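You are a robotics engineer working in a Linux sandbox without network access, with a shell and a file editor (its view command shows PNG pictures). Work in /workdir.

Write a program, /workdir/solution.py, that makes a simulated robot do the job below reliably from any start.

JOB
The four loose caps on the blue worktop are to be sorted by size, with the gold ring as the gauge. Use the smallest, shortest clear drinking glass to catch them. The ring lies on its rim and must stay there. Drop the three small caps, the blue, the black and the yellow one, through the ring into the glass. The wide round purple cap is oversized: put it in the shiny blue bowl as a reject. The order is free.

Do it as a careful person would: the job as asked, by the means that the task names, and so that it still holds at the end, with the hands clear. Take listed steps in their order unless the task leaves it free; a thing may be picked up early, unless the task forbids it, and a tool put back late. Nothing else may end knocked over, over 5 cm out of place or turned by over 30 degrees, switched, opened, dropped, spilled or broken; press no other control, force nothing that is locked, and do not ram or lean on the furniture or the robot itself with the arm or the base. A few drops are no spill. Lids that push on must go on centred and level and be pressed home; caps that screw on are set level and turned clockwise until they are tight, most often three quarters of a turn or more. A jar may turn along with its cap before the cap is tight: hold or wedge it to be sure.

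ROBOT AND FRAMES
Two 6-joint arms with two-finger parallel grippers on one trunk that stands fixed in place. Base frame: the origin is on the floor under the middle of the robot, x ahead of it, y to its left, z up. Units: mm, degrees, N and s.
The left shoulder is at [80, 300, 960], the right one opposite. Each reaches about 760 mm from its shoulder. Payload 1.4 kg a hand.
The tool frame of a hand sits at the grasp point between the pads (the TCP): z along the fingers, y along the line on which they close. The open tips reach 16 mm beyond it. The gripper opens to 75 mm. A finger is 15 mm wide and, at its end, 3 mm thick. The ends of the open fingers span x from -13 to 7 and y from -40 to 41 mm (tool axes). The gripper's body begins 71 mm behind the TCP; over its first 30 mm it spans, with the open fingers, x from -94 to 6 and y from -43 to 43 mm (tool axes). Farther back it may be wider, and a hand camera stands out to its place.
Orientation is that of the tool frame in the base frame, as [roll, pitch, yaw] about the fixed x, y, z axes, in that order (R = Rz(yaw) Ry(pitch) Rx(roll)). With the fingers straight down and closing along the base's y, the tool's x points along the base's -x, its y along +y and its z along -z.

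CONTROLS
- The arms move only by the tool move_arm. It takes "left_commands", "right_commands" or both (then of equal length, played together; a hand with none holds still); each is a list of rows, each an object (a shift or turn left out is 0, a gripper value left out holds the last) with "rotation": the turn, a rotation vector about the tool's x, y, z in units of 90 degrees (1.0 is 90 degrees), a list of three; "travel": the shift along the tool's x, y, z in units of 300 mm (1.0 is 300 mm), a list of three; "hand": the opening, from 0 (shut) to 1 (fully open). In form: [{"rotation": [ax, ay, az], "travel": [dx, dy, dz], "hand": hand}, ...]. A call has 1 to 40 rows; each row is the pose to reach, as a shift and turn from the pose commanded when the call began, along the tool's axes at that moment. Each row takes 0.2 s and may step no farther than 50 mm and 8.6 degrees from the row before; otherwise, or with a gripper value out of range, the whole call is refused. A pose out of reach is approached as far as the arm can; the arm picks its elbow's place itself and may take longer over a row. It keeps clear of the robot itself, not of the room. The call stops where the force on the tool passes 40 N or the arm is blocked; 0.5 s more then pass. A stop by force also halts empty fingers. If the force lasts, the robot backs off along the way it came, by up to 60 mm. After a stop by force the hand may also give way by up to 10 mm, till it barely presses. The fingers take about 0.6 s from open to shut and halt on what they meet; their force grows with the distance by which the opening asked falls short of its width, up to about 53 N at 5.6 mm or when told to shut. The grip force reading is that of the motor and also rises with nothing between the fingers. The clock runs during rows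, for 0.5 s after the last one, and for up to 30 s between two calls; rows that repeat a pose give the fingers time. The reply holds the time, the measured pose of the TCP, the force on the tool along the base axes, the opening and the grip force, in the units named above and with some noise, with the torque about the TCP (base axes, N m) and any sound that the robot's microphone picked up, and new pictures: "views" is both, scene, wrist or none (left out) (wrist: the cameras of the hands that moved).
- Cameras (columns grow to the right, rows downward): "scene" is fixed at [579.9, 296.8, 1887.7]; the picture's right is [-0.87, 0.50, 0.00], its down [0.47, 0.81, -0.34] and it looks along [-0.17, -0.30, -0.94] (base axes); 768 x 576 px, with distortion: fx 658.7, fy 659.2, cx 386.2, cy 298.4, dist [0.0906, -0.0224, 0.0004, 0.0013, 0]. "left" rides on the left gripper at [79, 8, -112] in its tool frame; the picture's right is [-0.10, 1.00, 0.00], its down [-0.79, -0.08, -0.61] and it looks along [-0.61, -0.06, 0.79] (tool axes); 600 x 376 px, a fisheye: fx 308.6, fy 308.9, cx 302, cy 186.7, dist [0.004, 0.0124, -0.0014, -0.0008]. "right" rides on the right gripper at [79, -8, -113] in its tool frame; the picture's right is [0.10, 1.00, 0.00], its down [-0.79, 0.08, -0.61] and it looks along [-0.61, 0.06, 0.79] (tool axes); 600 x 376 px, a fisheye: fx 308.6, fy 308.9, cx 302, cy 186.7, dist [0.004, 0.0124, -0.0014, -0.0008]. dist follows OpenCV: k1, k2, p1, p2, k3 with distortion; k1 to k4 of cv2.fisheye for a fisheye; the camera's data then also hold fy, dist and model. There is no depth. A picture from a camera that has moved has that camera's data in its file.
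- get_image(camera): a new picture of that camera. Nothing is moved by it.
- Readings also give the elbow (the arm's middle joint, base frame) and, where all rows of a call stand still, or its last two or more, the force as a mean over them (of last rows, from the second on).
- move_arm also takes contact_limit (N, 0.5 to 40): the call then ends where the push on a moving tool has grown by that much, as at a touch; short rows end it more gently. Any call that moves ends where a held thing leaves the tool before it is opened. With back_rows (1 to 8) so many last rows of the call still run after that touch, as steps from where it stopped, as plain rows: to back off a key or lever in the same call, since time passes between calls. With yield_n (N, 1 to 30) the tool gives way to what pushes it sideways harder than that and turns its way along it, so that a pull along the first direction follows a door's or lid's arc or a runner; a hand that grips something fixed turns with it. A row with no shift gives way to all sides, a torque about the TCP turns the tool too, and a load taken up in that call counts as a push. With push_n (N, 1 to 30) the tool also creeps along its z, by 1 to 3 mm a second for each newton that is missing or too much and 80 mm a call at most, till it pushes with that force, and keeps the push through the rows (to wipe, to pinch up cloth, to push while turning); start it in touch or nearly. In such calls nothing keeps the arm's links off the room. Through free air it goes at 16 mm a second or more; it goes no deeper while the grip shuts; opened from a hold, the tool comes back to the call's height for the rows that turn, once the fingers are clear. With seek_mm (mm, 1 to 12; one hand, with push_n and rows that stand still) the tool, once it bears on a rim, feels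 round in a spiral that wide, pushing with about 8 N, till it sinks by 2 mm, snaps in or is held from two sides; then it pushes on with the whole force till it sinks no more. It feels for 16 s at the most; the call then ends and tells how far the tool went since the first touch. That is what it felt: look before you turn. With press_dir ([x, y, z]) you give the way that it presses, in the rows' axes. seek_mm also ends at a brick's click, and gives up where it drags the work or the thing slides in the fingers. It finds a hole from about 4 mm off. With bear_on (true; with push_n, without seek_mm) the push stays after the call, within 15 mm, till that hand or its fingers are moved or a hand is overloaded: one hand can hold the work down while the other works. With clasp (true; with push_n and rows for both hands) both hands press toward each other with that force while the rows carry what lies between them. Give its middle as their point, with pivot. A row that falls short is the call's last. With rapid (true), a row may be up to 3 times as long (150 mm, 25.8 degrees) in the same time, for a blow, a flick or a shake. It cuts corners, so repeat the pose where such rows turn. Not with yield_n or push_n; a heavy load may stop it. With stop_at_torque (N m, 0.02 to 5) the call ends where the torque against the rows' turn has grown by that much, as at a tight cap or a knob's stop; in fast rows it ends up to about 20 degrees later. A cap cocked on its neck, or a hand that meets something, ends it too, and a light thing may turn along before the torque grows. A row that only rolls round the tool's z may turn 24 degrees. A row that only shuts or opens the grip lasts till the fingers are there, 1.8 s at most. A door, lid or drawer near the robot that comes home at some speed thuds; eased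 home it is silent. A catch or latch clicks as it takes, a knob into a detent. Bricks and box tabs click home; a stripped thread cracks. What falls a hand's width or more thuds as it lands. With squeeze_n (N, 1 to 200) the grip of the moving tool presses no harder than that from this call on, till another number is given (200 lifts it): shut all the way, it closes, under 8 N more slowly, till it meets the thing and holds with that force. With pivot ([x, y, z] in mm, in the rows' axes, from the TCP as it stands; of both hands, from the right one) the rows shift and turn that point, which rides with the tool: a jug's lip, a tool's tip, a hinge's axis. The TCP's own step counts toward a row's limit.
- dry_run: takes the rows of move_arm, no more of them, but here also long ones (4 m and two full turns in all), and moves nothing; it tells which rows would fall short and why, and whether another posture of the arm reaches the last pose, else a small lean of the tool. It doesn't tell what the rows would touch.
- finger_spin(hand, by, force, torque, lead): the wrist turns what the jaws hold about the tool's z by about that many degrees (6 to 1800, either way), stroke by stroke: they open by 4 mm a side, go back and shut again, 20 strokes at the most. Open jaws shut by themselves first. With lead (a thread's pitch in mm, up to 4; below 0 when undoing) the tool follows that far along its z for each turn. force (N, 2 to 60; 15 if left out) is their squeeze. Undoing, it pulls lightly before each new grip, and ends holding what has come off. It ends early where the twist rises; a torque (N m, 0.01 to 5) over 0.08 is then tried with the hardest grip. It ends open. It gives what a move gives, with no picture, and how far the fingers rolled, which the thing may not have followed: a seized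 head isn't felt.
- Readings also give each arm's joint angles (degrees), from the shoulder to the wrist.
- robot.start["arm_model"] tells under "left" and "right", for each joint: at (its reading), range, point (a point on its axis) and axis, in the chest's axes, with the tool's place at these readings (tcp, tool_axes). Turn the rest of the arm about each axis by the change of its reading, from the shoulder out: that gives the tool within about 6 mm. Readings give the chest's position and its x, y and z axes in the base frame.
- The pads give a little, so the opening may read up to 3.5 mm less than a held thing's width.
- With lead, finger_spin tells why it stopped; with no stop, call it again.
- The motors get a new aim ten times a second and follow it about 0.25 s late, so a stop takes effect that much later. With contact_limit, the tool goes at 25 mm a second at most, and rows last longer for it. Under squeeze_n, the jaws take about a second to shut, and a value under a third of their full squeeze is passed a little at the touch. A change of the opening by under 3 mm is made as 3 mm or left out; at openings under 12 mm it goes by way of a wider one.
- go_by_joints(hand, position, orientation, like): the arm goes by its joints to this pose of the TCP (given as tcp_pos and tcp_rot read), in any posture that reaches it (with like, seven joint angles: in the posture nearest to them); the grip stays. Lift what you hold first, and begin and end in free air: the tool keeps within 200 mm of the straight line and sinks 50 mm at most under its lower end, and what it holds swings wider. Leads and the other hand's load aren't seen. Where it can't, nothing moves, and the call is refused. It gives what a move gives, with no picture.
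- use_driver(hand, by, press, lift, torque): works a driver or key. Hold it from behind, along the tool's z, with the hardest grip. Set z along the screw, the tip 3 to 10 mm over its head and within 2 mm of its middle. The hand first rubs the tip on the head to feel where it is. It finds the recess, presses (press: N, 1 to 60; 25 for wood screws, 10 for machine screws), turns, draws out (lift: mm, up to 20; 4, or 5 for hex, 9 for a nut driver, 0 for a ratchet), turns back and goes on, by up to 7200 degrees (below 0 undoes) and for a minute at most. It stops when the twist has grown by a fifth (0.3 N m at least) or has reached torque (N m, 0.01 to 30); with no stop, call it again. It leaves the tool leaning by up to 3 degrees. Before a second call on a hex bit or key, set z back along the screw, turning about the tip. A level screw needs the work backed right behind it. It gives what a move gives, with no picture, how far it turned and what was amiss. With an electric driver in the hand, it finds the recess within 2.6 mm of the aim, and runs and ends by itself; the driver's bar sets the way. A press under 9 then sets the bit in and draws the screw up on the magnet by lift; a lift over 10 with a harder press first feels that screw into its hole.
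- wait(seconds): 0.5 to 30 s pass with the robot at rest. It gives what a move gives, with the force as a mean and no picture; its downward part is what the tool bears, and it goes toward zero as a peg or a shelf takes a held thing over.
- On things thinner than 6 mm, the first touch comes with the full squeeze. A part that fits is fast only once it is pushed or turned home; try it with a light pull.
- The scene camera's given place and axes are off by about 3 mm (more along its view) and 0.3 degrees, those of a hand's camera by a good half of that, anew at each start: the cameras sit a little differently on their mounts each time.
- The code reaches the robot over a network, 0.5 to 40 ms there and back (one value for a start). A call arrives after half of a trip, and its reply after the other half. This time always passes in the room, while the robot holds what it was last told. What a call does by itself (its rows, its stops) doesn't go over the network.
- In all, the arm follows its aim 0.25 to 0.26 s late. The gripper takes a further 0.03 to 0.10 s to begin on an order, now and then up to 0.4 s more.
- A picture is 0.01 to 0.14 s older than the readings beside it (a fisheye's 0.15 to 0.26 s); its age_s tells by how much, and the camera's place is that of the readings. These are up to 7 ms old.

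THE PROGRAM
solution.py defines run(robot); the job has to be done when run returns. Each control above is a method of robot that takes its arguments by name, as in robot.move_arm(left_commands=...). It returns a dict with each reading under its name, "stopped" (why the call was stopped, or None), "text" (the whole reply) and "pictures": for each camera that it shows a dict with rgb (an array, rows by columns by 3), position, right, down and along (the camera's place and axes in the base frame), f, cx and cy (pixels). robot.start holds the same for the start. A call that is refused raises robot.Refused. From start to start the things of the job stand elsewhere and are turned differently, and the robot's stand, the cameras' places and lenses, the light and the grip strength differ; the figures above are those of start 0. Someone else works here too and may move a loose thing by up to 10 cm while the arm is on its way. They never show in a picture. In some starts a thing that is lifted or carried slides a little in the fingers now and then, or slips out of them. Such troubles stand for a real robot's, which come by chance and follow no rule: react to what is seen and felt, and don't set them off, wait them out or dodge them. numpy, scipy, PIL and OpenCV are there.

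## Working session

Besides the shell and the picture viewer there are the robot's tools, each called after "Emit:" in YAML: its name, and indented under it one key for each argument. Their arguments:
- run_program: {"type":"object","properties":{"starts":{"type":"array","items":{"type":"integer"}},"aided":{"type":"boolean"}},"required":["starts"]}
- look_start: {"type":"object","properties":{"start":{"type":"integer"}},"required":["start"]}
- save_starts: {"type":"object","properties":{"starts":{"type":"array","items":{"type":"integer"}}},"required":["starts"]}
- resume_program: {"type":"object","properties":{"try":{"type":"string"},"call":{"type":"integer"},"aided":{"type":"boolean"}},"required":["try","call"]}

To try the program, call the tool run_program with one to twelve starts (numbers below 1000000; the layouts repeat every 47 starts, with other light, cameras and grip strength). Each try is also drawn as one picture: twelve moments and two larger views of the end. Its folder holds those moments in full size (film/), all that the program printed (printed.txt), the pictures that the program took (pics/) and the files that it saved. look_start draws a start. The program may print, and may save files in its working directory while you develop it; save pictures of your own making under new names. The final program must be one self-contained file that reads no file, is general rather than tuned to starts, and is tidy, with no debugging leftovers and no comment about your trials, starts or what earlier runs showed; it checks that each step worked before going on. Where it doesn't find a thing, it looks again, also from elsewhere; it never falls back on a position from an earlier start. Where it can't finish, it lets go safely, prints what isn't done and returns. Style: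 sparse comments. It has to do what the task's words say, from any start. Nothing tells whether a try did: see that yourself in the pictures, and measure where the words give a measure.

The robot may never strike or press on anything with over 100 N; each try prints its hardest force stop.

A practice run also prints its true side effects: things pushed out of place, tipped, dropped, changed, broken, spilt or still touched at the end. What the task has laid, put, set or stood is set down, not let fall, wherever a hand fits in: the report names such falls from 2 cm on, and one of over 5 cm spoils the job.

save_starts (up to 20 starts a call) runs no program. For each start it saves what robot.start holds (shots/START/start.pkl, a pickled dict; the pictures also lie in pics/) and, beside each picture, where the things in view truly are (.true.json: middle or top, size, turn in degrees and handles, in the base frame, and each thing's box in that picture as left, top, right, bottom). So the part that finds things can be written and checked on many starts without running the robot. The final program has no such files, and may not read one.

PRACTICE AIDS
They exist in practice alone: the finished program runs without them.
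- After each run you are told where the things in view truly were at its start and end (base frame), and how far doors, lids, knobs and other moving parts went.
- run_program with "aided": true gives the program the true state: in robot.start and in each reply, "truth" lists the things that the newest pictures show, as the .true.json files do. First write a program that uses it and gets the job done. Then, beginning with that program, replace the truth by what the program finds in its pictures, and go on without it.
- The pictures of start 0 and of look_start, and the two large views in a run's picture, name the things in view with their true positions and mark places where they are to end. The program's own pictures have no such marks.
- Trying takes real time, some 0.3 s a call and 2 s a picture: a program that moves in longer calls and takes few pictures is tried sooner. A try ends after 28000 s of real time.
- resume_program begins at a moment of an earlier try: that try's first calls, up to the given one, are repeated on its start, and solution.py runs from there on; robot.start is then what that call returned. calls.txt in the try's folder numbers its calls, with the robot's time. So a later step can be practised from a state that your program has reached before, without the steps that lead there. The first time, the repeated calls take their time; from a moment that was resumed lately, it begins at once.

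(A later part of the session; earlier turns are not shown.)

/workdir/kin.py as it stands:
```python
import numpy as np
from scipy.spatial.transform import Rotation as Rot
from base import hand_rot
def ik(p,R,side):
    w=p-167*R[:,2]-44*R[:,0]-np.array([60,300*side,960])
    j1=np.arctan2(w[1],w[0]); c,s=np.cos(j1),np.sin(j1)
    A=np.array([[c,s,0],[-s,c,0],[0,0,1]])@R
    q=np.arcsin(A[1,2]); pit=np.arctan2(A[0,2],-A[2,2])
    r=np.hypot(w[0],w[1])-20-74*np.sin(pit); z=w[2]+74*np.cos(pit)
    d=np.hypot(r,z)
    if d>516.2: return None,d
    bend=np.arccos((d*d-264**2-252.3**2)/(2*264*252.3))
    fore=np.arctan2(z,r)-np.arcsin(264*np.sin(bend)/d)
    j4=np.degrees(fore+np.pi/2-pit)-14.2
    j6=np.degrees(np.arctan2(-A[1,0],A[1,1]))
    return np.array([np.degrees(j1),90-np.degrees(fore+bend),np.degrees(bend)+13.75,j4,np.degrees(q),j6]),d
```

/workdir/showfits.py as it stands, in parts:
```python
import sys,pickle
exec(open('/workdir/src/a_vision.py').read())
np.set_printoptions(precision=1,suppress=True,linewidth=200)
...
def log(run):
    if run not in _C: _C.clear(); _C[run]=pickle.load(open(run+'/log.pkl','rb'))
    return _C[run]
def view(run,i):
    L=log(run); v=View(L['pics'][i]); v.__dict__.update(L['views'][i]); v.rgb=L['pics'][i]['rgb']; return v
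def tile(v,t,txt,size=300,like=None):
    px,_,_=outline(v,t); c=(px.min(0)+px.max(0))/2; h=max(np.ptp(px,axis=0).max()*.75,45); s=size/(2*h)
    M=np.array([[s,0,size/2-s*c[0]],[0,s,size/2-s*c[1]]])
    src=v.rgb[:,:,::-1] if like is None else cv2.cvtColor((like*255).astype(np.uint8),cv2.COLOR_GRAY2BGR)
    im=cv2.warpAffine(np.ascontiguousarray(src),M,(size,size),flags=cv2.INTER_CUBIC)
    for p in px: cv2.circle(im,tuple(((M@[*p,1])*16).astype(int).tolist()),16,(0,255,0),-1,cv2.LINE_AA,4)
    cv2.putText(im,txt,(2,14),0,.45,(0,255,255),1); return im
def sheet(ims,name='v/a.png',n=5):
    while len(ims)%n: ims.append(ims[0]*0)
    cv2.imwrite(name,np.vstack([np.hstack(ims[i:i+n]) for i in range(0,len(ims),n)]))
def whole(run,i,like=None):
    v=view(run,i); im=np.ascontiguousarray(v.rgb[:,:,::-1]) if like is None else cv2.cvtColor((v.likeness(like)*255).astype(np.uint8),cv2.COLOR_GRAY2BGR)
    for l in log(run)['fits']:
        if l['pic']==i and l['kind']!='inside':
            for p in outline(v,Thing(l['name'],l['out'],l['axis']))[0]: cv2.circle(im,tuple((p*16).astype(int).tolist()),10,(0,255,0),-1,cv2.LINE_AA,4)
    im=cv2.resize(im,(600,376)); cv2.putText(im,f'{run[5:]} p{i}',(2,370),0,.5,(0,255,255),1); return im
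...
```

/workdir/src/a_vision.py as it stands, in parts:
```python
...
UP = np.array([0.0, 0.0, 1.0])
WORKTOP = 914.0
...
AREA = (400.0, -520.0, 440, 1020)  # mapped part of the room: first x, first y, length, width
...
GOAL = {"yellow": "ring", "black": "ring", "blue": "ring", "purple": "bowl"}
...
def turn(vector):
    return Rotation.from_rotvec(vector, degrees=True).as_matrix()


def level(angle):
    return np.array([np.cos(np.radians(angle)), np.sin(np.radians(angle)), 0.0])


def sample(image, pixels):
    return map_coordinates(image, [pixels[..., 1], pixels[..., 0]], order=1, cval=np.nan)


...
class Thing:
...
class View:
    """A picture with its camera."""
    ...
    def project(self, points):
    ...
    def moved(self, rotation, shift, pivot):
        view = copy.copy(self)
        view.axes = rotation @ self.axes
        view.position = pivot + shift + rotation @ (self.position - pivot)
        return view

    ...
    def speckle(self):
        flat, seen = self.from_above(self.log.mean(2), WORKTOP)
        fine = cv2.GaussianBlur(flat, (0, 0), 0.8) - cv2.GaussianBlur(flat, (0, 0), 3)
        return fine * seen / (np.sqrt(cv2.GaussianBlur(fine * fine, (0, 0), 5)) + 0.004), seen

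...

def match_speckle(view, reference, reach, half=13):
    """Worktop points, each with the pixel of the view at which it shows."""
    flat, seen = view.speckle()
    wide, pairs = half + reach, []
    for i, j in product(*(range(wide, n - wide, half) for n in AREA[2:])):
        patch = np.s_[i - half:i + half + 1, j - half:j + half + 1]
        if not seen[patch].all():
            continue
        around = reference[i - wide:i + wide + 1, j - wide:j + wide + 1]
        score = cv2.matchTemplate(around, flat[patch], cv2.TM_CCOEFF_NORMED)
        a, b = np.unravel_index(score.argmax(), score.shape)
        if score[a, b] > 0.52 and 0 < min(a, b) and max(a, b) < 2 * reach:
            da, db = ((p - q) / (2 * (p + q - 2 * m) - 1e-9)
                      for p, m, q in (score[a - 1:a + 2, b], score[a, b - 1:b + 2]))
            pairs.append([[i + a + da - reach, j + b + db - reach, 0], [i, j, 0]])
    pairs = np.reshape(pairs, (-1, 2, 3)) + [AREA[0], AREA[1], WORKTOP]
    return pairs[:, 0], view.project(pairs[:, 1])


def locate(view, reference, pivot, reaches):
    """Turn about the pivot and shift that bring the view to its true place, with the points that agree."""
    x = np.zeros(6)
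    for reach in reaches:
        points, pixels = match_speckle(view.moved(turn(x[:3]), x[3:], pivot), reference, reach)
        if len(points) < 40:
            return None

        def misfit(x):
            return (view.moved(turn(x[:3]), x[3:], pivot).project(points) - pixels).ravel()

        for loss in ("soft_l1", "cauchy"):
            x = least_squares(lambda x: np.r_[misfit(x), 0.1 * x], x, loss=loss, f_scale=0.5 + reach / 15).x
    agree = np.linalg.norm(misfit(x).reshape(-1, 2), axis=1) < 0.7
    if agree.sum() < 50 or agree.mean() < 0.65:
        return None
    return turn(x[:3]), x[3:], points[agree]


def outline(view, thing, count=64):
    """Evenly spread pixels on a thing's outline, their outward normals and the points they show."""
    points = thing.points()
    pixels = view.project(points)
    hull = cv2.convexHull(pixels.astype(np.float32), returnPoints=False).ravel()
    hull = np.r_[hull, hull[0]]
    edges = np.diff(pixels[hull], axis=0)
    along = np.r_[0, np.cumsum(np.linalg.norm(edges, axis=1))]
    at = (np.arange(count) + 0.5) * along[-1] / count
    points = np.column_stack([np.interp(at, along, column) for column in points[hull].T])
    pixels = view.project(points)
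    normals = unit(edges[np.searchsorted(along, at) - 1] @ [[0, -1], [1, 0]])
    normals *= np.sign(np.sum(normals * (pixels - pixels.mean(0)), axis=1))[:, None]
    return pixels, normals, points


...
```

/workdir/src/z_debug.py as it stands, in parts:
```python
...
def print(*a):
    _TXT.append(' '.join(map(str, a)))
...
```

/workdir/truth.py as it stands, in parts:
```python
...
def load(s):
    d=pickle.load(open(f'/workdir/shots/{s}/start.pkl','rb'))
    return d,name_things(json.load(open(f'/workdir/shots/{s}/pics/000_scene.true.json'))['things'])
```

View /workdir/v/a.png

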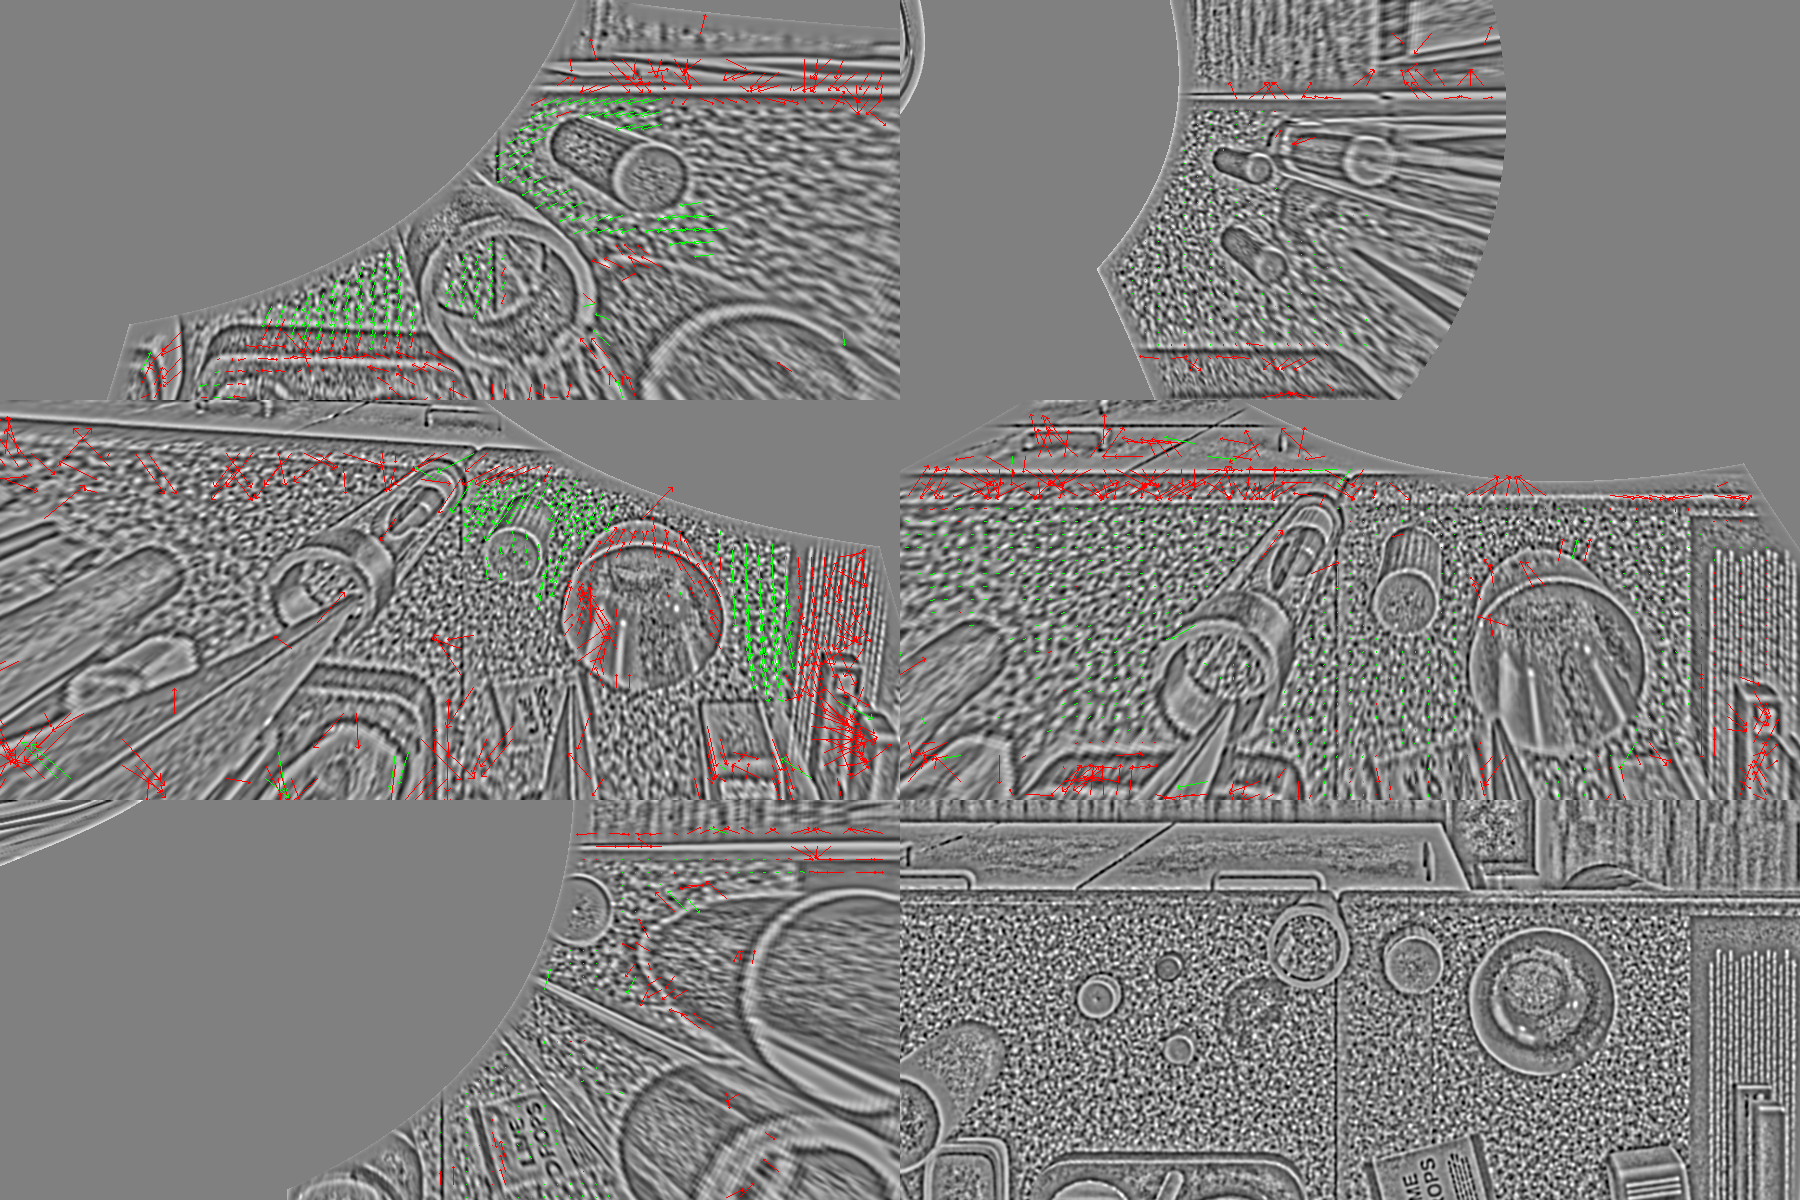

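```bash
cd /workdir && python3 - <<'E'
s=open('src/a_vision.py').read()
a=s.index('def match_speckle'); b=s.index('def outline')
s=s[:a]+'''def match_speckle(view, reference, reach, half=13):
    """Worktop points that are matched beyond doubt, each with the pixel of the view at which it shows."""
    flat, seen = view.speckle()
    reference, pairs = np.pad(reference, reach), []
    for i, j in product(*(range(half, n - half, 10) for n in AREA[2:])):
        patch = np.s_[i - half:i + half + 1, j - half:j + half + 1]
        if not seen[patch].all():
            continue
        around = reference[i - half:i + half + 2 * reach + 1, j - half:j + half + 2 * reach + 1]
        score = cv2.matchTemplate(around, flat[patch], cv2.TM_CCOEFF_NORMED)
        a, b = np.unravel_index(score.argmax(), score.shape)
        best = score[a, b]
        if best < 0.48 or min(a, b) == 0 or max(a, b) == 2 * reach:
            continue
        da, db = ((p - q) / (2 * (p + q - 2 * best) - 1e-9) for p, _, q in (score[a - 1:a + 2, b], score[a, b - 1:b + 2]))
        score[max(a - 3, 0):a + 4, max(b - 3, 0):b + 4] = -1
        if best - score.max() > 0.14:
            pairs.append([[i + a + da - reach, j + b + db - reach, 0], [i, j, 0]])
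    pairs = np.reshape(pairs, (-1, 2, 3)) + [AREA[0], AREA[1], WORKTOP]
    return pairs[:, 0], view.project(pairs[:, 1])


def locate(view, reference, pivot):
    """Turn about the pivot and shift that bring the view to its true place, with the points that agree."""
    x = np.zeros(6)
    for reach in (45, 20, 9, 9):
        points, pixels = match_speckle(view.moved(turn(x[:3]), x[3:], pivot), reference, reach)
        if len(points) < 12:
            return None

        def misfit(x):
            return (view.moved(turn(x[:3]), x[3:], pivot).project(points) - pixels).ravel()

        for loss, scale in (("soft_l1", 1), ("cauchy", 2), ("cauchy", 0.6)):
            x = least_squares(lambda x: np.r_[misfit(x), 0.1 * x], x, loss=loss, f_scale=scale).x
    agree = np.linalg.norm(misfit(x).reshape(-1, 2), axis=1) < 0.7
    if agree.sum() < 45 or agree.mean() < 0.7:
        return None
    return turn(x[:3]), x[3:], points[agree]


'''+s[b:]
open('src/a_vision.py','w').write(s)
E
cat > t_loc.py <<'E'
from showfits import *
import time
rng=np.random.default_rng(0)
for run in sys.argv[1:]:
    L=log(run); ref=view(run,0).speckle()[0]; line=[]; t0=time.time()
    for i in L['views']:
        v=view(run,i)
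        if not v.fisheye: continue
        raw=View(L['pics'][i]); tcp=lambda v:v.position+v.axes@[0,-6,137]
        a=locate(v,ref,tcp(v)); b=locate(raw,ref,tcp(raw))
        if a and b:
            d=np.linalg.norm(tcp(v)+a[1]-tcp(raw)-b[1]); ch=np.linalg.norm(a[1])
            line.append(f"{i}:{len(a[2])}"+(f"(d{d:.1f})" if d>.7 else '')+(f"(c{ch:.0f}{'' if v.located else 'u'})" if ch>1.5 else ''))
        else: line.append(f"{i}:[{a and len(a[2])},{b and len(b[2])}]")
    print(run[5:],' '.join(line),round((time.time()-t0)/len(line)/2,2),flush=True)
E
(OMP_NUM_THREADS=1 python3 t_loc.py runs/008_start{21,12,45} > /tmp/a.txt &  OMP_NUM_THREADS=1 python3 t_loc.py runs/008_start{9,30,3} > /tmp/b.txt; wait); cat /tmp/a.txt /tmp/b.txt
```

```text
008_start21 1:880 2:501 3:393 4:444 5:707 7:879 8:308 9:363(c2u) 10:260(c2u) 11:476(c3u) 13:374(c2u) 14:268(c3u) 15:474(c3u) 17:711(c5) 18:785 19:661 21:854 22:1048 23:902 24:1036 25:739 26:790 27:1110 28:628 29:507 30:287 31:757 33:915 34:1074 35:919 36:1043 37:748 38:815 2.1
008_start12 1:692 2:535 3:217(c5u) 4:242 5:180(c3) 7:211 8:196 9:176(c3) 11:672 12:568 13:633 15:760 16:914 17:736 18:830 19:702 20:957 21:838 22:535 23:686 24:246 25:934 27:822 28:954 29:750 30:867 31:733 32:968 2.05
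008_start45 1:1064 2:714 3:381 4:356 5:736 7:968 8:649 9:400 10:376 11:731 13:951 14:676 15:397 16:364 17:765 19:946(c13u) 20:1151 21:517(c8u) 23:922(c3) 24:558(c7u) 26:842 27:500(c8u) 29:892 30:520(c8u) 32:600 33:244 34:267 35:[None,None] 36:358 1.81
008_start9 1:927 2:529 3:164 4:214 5:279 6:[None,None] 7:549 9:922 10:590 11:166 12:[None,None] 13:568 15:952 16:556 17:165 18:[None,None] 19:563 21:632 22:522 23:602 24:281 25:628 1.72
008_start30 1:558 2:350 3:348 4:382 5:660 7:602 8:404 9:334 10:364 11:677 13:655 14:321 15:360 16:421 17:678 19:822 20:362 21:437 22:120 23:716 1.62
008_start3 1:871 2:585 3:653 4:543 5:860 7:901 8:528 9:672(c8) 10:419 11:531 12:888 14:904 15:496 16:651 17:530 18:874 20:977 21:445 22:439 23:323 24:750 1.88
```

```bash
cd /workdir && cat > t_col.py <<'E'
from showfits import *
import glob
np.set_printoptions(precision=2)
def feats(v,P):
    px=v.project(P); c=np.stack([sample(v.log[...,k],px) for k in range(3)],-1)-v.white; c=c[~np.isnan(c[:,0])]
    r,g,b=c.T; return np.c_[(r+g+b)/3,r-b,g-(r+b)/2,r-g]
for run in sorted(glob.glob('runs/008*')):
    L=log(run); W=[];T=[];Y=[]
    for l in L['fits']:
        v=view(run,l['pic'])
        if not v.fisheye or l['kind']=='inside': continue
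        d=v.position-l['out']; a0=np.degrees(np.arctan2(d[1],d[0]))
        if l['name']=='ring': W.append(feats(v,np.array([l['out']+35.3*level(a0+a)+h*UP for a in range(-65,66,5) for h in (-4,0,4)])))
        if l['name']=='yellow' and l['score']>.45: Y.append(feats(v,np.array([l['out']+19*level(a0+a)+h*UP for a in range(-55,56,5) for h in (-3,0,3)])))
    for n,X in (('ring',W),('yellow',Y)):
        if X: X=np.vstack(X); print(run[5:],n,*np.percentile(X,[3,50,97],axis=0).T)
E
python3 t_col.py; grep -h 'fit \(yellow\|black\|blue\|purple\|ring\|bowl\)\|inside' runs/008_start{3,9,30,45}/log.txt | tr -s ' ' | paste -sd' ' | sed 's/ fit / /g; s/inside \([a-z]* [0-9.]*\)/IN \1\n/g'
```

```text
008_start12 yellow [-0.42 -0.11  0.28] [1.46 1.66 1.87] [0.41 0.55 0.64] [0.24 0.29 0.35]
008_start21 ring [-0.51 -0.18  0.62] [0.39 0.85 1.09] [0.06 0.13 0.17] [0.11 0.29 0.38]
008_start21 yellow [-0.45 -0.13  0.62] [1.09 1.7  2.01] [0.27 0.52 0.62] [0.27 0.32 0.41]
008_start3 ring [-0.61 -0.3   0.47] [0.35 0.83 1.09] [0.06 0.14 0.18] [0.09 0.28 0.37]
008_start3 yellow [-0.51 -0.11  0.34] [1.23 1.65 1.91] [0.34 0.52 0.6 ] [0.26 0.3  0.38]
008_start30 ring [-0.91 -0.39  0.37] [0.43 0.7  0.96] [0.06 0.13 0.17] [0.12 0.23 0.33]
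008_start30 yellow [-0.43 -0.07  0.24] [1.46 1.67 1.84] [0.43 0.54 0.63] [0.25 0.29 0.36]
008_start45 ring [-0.46 -0.18  0.7 ] [0.34 0.85 1.04] [0.05 0.13 0.17] [0.11 0.3  0.36]
008_start45 yellow [-0.39 -0.11  0.39] [1.13 1.67 1.9 ] [0.29 0.52 0.6 ] [0.27 0.31 0.38]
008_start9 ring [-0.82 -0.03  0.65] [0.46 0.63 0.69] [0.06 0.1  0.13] [0.15 0.21 0.26]
008_start9 yellow [-0.35  0.05  0.37] [1.32 1.64 1.77] [0.39 0.56 0.61] [0.18 0.26 0.33]
 yellow [-0.2 -0.1 0. ] s=0.99  ring [0.2 0.1 0.1] s=0.83  yellow [-0.2 -0.1 0.2] s=0.47  IN yellow 0.98
  black [-0.8 0.2 0. ] s=0.94  ring [0.1 0.3 0.2] s=0.83  black [ 0.1 -0. -2.5] s=0.60  IN black 1.35
  blue [-0.8 -0.4 0. ] s=1.00  ring [0.2 0.1 0.1] s=0.90  blue [0.5 0.2 0.1] s=0.53  IN blue 0.32
  purple [-0.2 -0.2 0. ] s=1.00  bowl [-0.3 0. -0.2] s=0.47  purple [ 2.2 -0.8 -0.2] s=0.66  IN purple 0.93
  yellow [0. 0.1 0. ] s=0.97  ring [ 0.9 -0.3 -2.1] s=0.75  yellow [ 0.8 0.4 -0.1] s=0.40  IN yellow 0.8
  black [ 0. -0.2 0. ] s=0.88  ring [ 1.1 1. -1.3] s=0.76  black [ 0.6 0.4 -1.3] s=0.30  IN black 0.77
  blue [-0.8 -0.5 0. ] s=1.00  ring [ 1.4 0.2 -1.4] s=0.76  blue [ 0.6 0.3 -1.5] s=0.44  IN blue 0.74
  purple [-0.1 -0.1 0. ] s=1.00  bowl [ 0.1 -0.2 0.2] s=0.60  purple [-0.9 0.2 -1.7] s=0.87  IN purple 1.33
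  yellow [-0.3 -0.1 0. ] s=1.00  ring [ 0. 0. -0.2] s=0.80  yellow [-0.1 -0. 0.4] s=0.26  IN yellow 0.88
  black [-0.5 0.1 0. ] s=0.92  ring [ 0.2 -0.2 -0.1] s=0.78  black [0.4 0.1 1.1] s=0.58  IN black 1.21
  blue [-1. -0.2 0. ] s=1.00  ring [ 0.1 0. -0.1] s=0.83  blue [1. 0.4 4.9] s=0.37  IN blue 0.77
  purple [-0.2 -0. 0. ] s=1.00  bowl [-0.1 -0. -0.1] s=0.71  purple [ 1.3 -0.4 0.1] s=0.90  IN purple 0.73
  yellow [-0.4 -0. 0. ] s=0.99  ring [ 0. 0.1 -0.1] s=0.77  yellow [-0.3 -0.2 0.5] s=0.50  IN yellow 0.97
  black [-0.5 0.1 0. ] s=0.91  ring [-0. 0.2 0. ] s=0.76  black [ 0.3 0.2 -0.1] s=0.61  IN black 1.3
  blue [-0.5 -0.4 0. ] s=1.00  ring [ 0.1 0. -0. ] s=0.76  blue [0.6 0.4 0.5] s=0.69  IN blue 0.56
  purple [ 2. -18. 0.] s=0.53  purple [ 1.6 -14. 0. ] s=0.57  purple [ 1.8 -15.9 0. ] s=0.36  purple [ 2.4 -15.6 0. ] s=0.40  purple [-0.4 -1.5 0. ] s=1.00  bowl [-0.9 1.2 2. ] s=0.62  purple [0.7 0.7 2.6] s=0.85  IN purple 0.73
```

```bash
cd /workdir && cat > t_held.py <<'E'
from showfits import *
ims=[]
for run in sys.argv[1:]:
    run='runs/'+run.replace('_','_start')
    for l in log(run)['fits']:
        v=view(run,l['pic'])
        if l['kind']=='fit' and l['name'] in GOAL and l['out'][2]>945:
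            ims.append(tile(v,Thing(l['name'],l['out'],l['axis']),f"{run[5:]} p{l['pic']} {l['score']:.2f}",225))
        if l['kind']=='inside':
            c=v.project(np.r_[l['out'][:2],955]); s=1.3; M=np.array([[s,0,112-s*c[0]],[0,s,112-s*c[1]]])
            im=cv2.warpAffine(np.ascontiguousarray(v.rgb[:,:,::-1]),M,(225,225)); cv2.putText(im,f"{l['name']} {l['score']:.2f}",(2,220),0,.45,(0,255,255),1); ims.append(im)
sheet(ims,n=8)
E
python3 t_held.py 008_3 008_9 008_30 008_45
```

```text
(no output)
```

View /workdir/v/a.png

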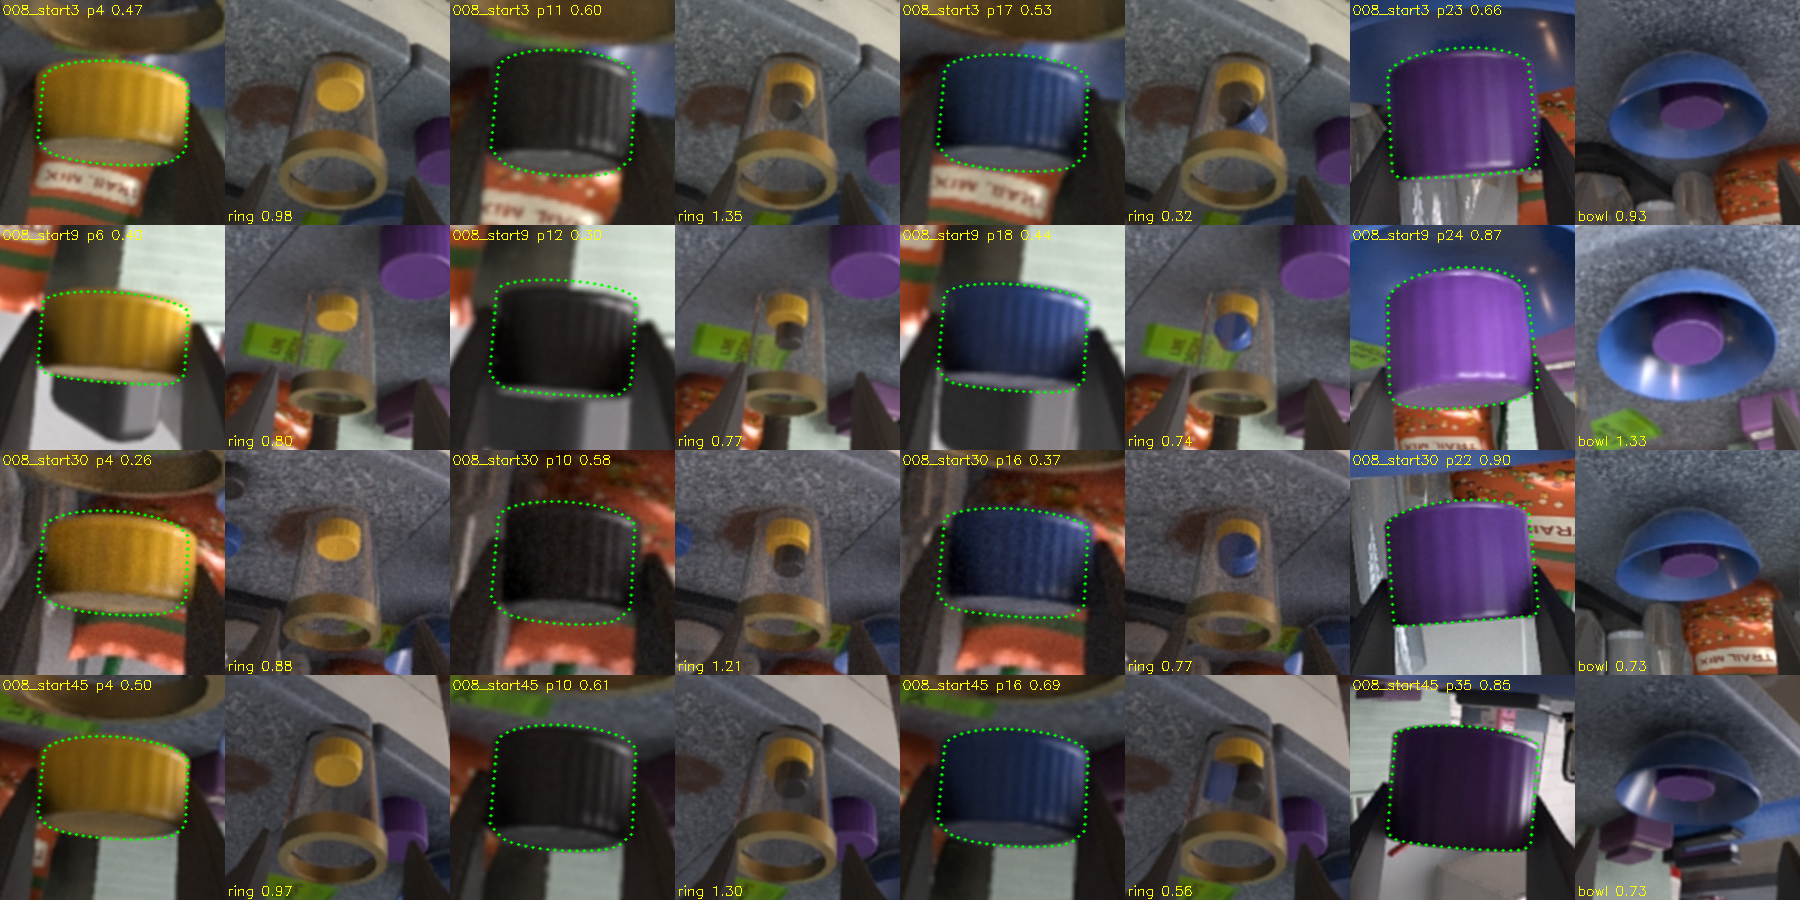

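```bash
cd /workdir && cat > t_fric.py <<'E'
import pickle,sys,numpy as np
from kin import ik
np.set_printoptions(precision=2,suppress=True,linewidth=200)
M=pickle.load(open(sys.argv[1]+'/log.pkl','rb'))['moves']; a,b=int(sys.argv[2]),int(sys.argv[3]); last=None
for name,cp,cr,rp,rr,q,f,call in M:
    s=1 if name=='left' else -1
    qc,_=ik(cp,cr,s); qr,_=ik(rp,rr,s)
    if qc is None or qr is None: last=None; continue
    if a<=call<=b and last is not None: print(call,'dcmd',qc-last[0],'moved',qr-last[1],'lag',qc-qr,'xyz',(cp-rp).round(1))
    last=qc,qr
E
python3 t_fric.py runs/008_start3 10 34; grep -h settled runs/008_start{3,9,30,45}/log.txt | awk 'NR%2==0' | sed 's/  settled//; s/call.*//' | tr -s ' ' | paste -sd' '
```

```text
10 dcmd [ -0.48  -5.89  42.59 -59.89   1.02  -0.14] moved [ -0.37  -4.71  41.67 -58.66   0.83  -0.23] lag [-0.07 -1.    0.87 -0.76  0.05 -0.2 ] xyz [-1.2 -0.4  4.4]
12 dcmd [-0.31  3.94  2.08 -6.07 -0.01  0.3 ] moved [-0.43  2.3   2.45 -6.35  0.23  0.02] lag [ 0.05  0.64  0.5  -0.48 -0.18  0.08] xyz [-0.4 -0.2 -7.8]
13 dcmd [ 0.05  1.71  0.88 -1.93 -0.19  0.07] moved [ 0.06  1.67  1.18 -2.16 -0.17  0.03] lag [ 0.04  0.67  0.2  -0.25 -0.2   0.12] xyz [-0.1 -0.3 -6.6]
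14 dcmd [ 0.    1.04  0.15 -1.24 -0.02  0.04] moved [-0.1   1.01  0.15 -0.86 -0.   -0.  ] lag [ 0.14  0.7   0.2  -0.63 -0.22  0.17] xyz [ 1.   0.6 -5.9]
15 dcmd [ 0.1   0.01  0.04 -0.39 -0.02  0.04] moved [ 0.12  0.22 -0.07 -0.36 -0.01 -0.01] lag [ 0.12  0.49  0.3  -0.67 -0.22  0.22] xyz [ 0.7  0.3 -4.7]
16 dcmd [-0.02 -0.21  0.11 -0.04 -0.01  0.06] moved [ 0.01 -0.03 -0.    0.03 -0.01 -0.01] lag [ 0.09  0.31  0.41 -0.74 -0.22  0.29] xyz [ 0.6  0.  -3.6]
17 dcmd [0. 0. 0. 0. 0. 0.] moved [ 0.07 -0.03  0.36 -0.72 -0.3   0.09] lag [ 0.03  0.34  0.05 -0.01  0.08  0.2 ] xyz [-0.3  0.3 -3.3]
18 dcmd [-0.16 -6.68 -4.31 10.87  0.25 -0.2 ] moved [-0.09 -5.68 -3.71 10.49  0.16  0.07] lag [-0.04 -0.66 -0.54  0.36  0.17 -0.07] xyz [0.4 0.2 8.4]
19 dcmd [  0.     2.48 -23.07  20.59   0.     0.  ] moved [  0.1    1.22 -23.54  20.72  -0.06  -0.07] lag [-0.13  0.59 -0.07  0.23  0.23  0.  ] xyz [ 0.7 -0.5 -5.1]
20 dcmd [ 21.38  17.46 -31.01  19.55  -0.33  -0.25] moved [ 21.19  17.08 -29.53  18.44   0.02  -0.49] lag [ 0.06  0.96 -1.55  1.34 -0.12  0.24] xyz [-0.5 -0.3 -2.2]
22 dcmd [  0.66 -16.66  33.62 -22.96   0.05  -0.6 ] moved [  0.64 -15.87  31.07 -20.71  -0.13  -0.07] lag [ 0.08  0.17  0.99 -0.9   0.05 -0.29] xyz [ 0.5  1.4 -5.9]
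24 dcmd [ 0.19  1.3   1.49 -2.58 -0.04 -0.36] moved [ 0.07  0.91  2.05 -2.96  0.02  0.02] lag [ 0.19  0.56  0.44 -0.52 -0.01 -0.67] xyz [ 0.5  2.7 -6.5]
25 dcmd [ 0.11  1.24 -0.43 -0.6  -0.06 -0.38] moved [ 0.08  1.73 -0.06 -0.7   0.08 -0.89] lag [ 0.23  0.07  0.06 -0.43 -0.14 -0.16] xyz [0.5 2.2 0. ]
26 dcmd [ 0.04 -0.51 -0.32  0.07 -0.14  0.51] moved [ 0.01 -0.05 -0.6   0.26  0.    0.21] lag [ 0.26 -0.39  0.34 -0.62 -0.29  0.15] xyz [-0.1  1.5  2.7]
27 dcmd [ 0.03 -0.46  0.27 -0.18 -0.14  0.3 ] moved [ 0.03 -0.04  0.05 -0.2  -0.06  0.32] lag [ 0.25 -0.81  0.56 -0.6  -0.37  0.13] xyz [-1.2  0.7  4.8]
28 dcmd [-0.   -0.42  0.21  0.02 -0.09 -0.02] moved [ 0.05 -0.05 -0.05  0.09  0.03  0.03] lag [ 0.2  -1.18  0.82 -0.67 -0.49  0.07] xyz [-1.7 -0.5  6.4]
29 dcmd [-0.06 -0.37  0.25 -0.07 -0.12 -0.05] moved [ 0.03 -0.84  1.03 -0.7  -0.2  -0.08] lag [ 0.11 -0.71  0.04 -0.04 -0.4   0.11] xyz [-0.9 -0.8  6.1]
30 dcmd [0. 0. 0. 0. 0. 0.] moved [ 0.    0.   -0.03  0.03  0.    0.  ] lag [ 0.11 -0.72  0.07 -0.07 -0.4   0.11] xyz [-0.9 -0.8  6. ]
31 dcmd [-0.18 -3.35 -1.98  6.36  0.48 -0.09] moved [-0.21 -3.55 -0.86  5.51  0.2   0.06] lag [ 0.14 -0.52 -1.05  0.79 -0.12 -0.04] xyz [-1.7  0.2  9.4]
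32 dcmd [  0.01   9.69 -28.68  38.99   0.07  -0.07] moved [  0.17   9.05 -29.79  39.34  -0.02  -0.17] lag [-0.02  0.12  0.06  0.43 -0.03  0.06] xyz [-1.3 -0.9 -1.7]
34 dcmd [-35.4  -55.92  63.39 -17.63   6.84   8.57] moved [-35.23 -55.59  62.9  -16.6    6.64   8.54] lag [-0.19 -0.2   0.55 -0.6   0.17  0.09] xyz [ 0.8 -0.5 -1.2]
 [ 0.2 0.3 -1. ]   [-0.8 0.3 0.4]   [-0.3 -0.4 0.1]   [ 0.5 0.1 -0. ]   [ 0.1 0. -2.2]   [-0.5 -0.5 0.8]   [ 0.1 -0.1 0.1]   [ 1. 0. -0.4]   [ 0.4 -0.1 -0.8]   [0.7 0.5 0.1]   [-0.3 0.5 -0.5]   [ 0.7 -0.2 -5.6]   [ 0.5 0.1 -0. ]   [ 1.2 0.2 -5.4]   [ 0.7 0.7 -0.1]   [ 0.9 -0.7 -0.5]   [ 0.9 0.7 -0.6]   [ 0.3 -0.2 -3.9]   [-1.8 -0.4 -0.4]   [ 0.6 -0.3 -2.9]   [ 1.5 0.1 -0. ]   [0.3 0.1 2. ]   [-0.3 0.2 -1. ]   [-0.3 0.1 -0. ]   [ 0.6 0.5 -1.7]   [-0.3 -0.3 -1.1]   [-0.2 0.5 -0.1]   [-0.1 -0.2 -5.2]   [-0.2 0.1 -1.2]   [0.2 0.1 0.8]   [ 0.2 0.5 -0.8]   [-1.3 -0.5 -2.3] 
```

```bash
cd /workdir && grep -n -B7 -A3 'TRUE ring' runs/008_start45/log.txt | tail -12 | cut -c1-150; sed -n '/pic 32/,$p' runs/008_start45/log.txt | cut -c1-130 | head -30
```

```text
--
119-  grasp purple (56, 11, 8)
120-pic 33 call 134 right  n=151 off [ 0.3  6.5 -1.5] at [ 507.   97. 1005.] tilt 56 w 74.8
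121-  fit purple [-0.4 -1.5  0. ] s=1.00
122-  settled [ 0.6 -0.3 -0.9] call 137
123-  settled [ 0.2  0.5 -0.8] call 139
124-  closed 56.5 20.9
125-      TRUE purple [462.0, 97.0, 1070.0] 7
126:      TRUE ring [517.0, -9.0, 1012.0] 0
127-pic 34 call 144 right  n=153 off [-2.7  5.   1.7] at [ 459.   93. 1083.] tilt 49 w 56.5
128-  detect bowl [587.6 214.1 942. ] s=0.55 [5.5 4.  0. ]
129-  plan (68, 5, array([-5. , -4.9, 21.3]))
pic 32 call 132 right  n=358 off [-1.3  4.   2.4] at [ 413.  -22. 1098.] tilt 32 w 43.9
  detect purple [553.7  94.2 934. ] s=0.88 [0.2 1.7 0. ]
  grasp purple (56, 11, 8)
pic 33 call 134 right  n=151 off [ 0.3  6.5 -1.5] at [ 507.   97. 1005.] tilt 56 w 74.8
  fit purple [-0.4 -1.5  0. ] s=1.00
  settled [ 0.6 -0.3 -0.9] call 137
  settled [ 0.2  0.5 -0.8] call 139
  closed 56.5 20.9
      TRUE purple [462.0, 97.0, 1070.0] 7
      TRUE ring [517.0, -9.0, 1012.0] 0
pic 34 call 144 right  n=153 off [-2.7  5.   1.7] at [ 459.   93. 1083.] tilt 49 w 56.5
  detect bowl [587.6 214.1 942. ] s=0.55 [5.5 4.  0. ]
  plan (68, 5, array([-5. , -4.9, 21.3]))
      TRUE purple [569.0, 197.0, 1020.0] 14
pic 35 call 146 right NOT LOCATED n=0 off [-2.7  5.   1.7] at [ 563.  193. 1030.] tilt 70 w 56.5
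  fit bowl [-0.9  1.2  2. ] s=0.62
  fit purple [0.7 0.7 2.6] s=0.85
  settled [ 0.9  0.7 -0.7] call 147
  settled [-1.3 -0.5 -2.3] call 152
      TRUE purple [581.0, 205.0, 940.0] 0
pic 36 call 156 right  n=225 off [-2.4  4.6  1.4] at [ 429.   57. 1087.] tilt 42 w 69.5
  inside purple 0.73
pic 37 call 158 scene
  detect bowl [583.  211.1 942. ] s=0.68 [-4.7 -3.   0. ]
All four caps are sorted.
```

```bash
cd /workdir && ls runs/008_start45/film; python3 - <<'E'
from showfits import *
exec(open('src/b_plan.py').read())
run='runs/008_start45'; L=log(run)
ims=[whole(run,33),whole(run,34)]
for name,cp,cr,rp,rr,q,f,call in L['moves']:
    if 132<=call<=144: print(call,rp,Rotation.from_matrix(rr).as_euler('xyz',True),np.array(q),np.array(f))
import glob
f=sorted(glob.glob(run+'/film/*'))
ims+=[cv2.resize(cv2.imread(x),(600,376)) for x in f[9:10]]
sheet(ims,n=3)
E
```

```text
00_0s.png
01_17s.png
02_41s.png
03_52s.png
04_73s.png
05_89s.png
06_108s.png
07_132s.png
08_164s.png
09_187s.png
10_227s.png
11_248s.png
133 [ 506.2   90.6 1006.6] [-174.3   54.9 -175. ] [ 49.8  52.2   0.   35.2  51.  130.1  32. ] [-2.3 -3.1 -1.3]
135 [529.8  87.9 971.3] [-174.6   55.7 -176. ] [ 47.9  53.7   0.   41.2  41.8 129.6  30.5] [-5.6 -5.8 -2. ]
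136 [536.2  86.9 960.6] [-173.8   55.5 -175.5] [ 47.4  55.5   0.   40.3  41.2 129.6  30.1] [-1.6 -0.9  1.1]
137 [537.1  86.6 957.6] [-173.8   55.3 -175.3] [ 47.3  55.4   0.   41.1  40.4 129.2  29.7] [0.1 1.6 0.5]
138 [540.8  86.  953.2] [-173.8   55.4 -175.2] [ 47.   55.9   0.   41.3  39.5 129.   29.4] [-2.5 -2.3  1. ]
139 [541.9  87.  949.4] [-173.8   55.4 -175.2] [ 46.9  56.3   0.   41.3  39.  129.   29.4] [-3.9 -2.7 -0.1]
140 [542.6  87.6 946.8] [-173.3   54.9 -174.4] [ 46.8  57.2   0.   40.   39.7 128.6  29. ] [-4.4 -4.2  0.2]
141 [507.9  88.8 994.9] [-172.8   54.5 -174.3] [ 49.8  52.8   0.   36.4  50.2 130.7  32.2] [-2.5 -5.1 -3.5]
142 [ 509.2   89.3 1068. ] [-170.4   66.3 -172.2] [ 51.8  44.9   0.   42.5  39.3 138.3  24.8] [2.8 3.4 1.4]
143 [ 461.4   88.3 1081.4] [-174.9   47.8 -130.5] [44.8 37.3  0.  42.  52.7 91.5 -3.2] [-4.9 -3.5 -3.2]
```

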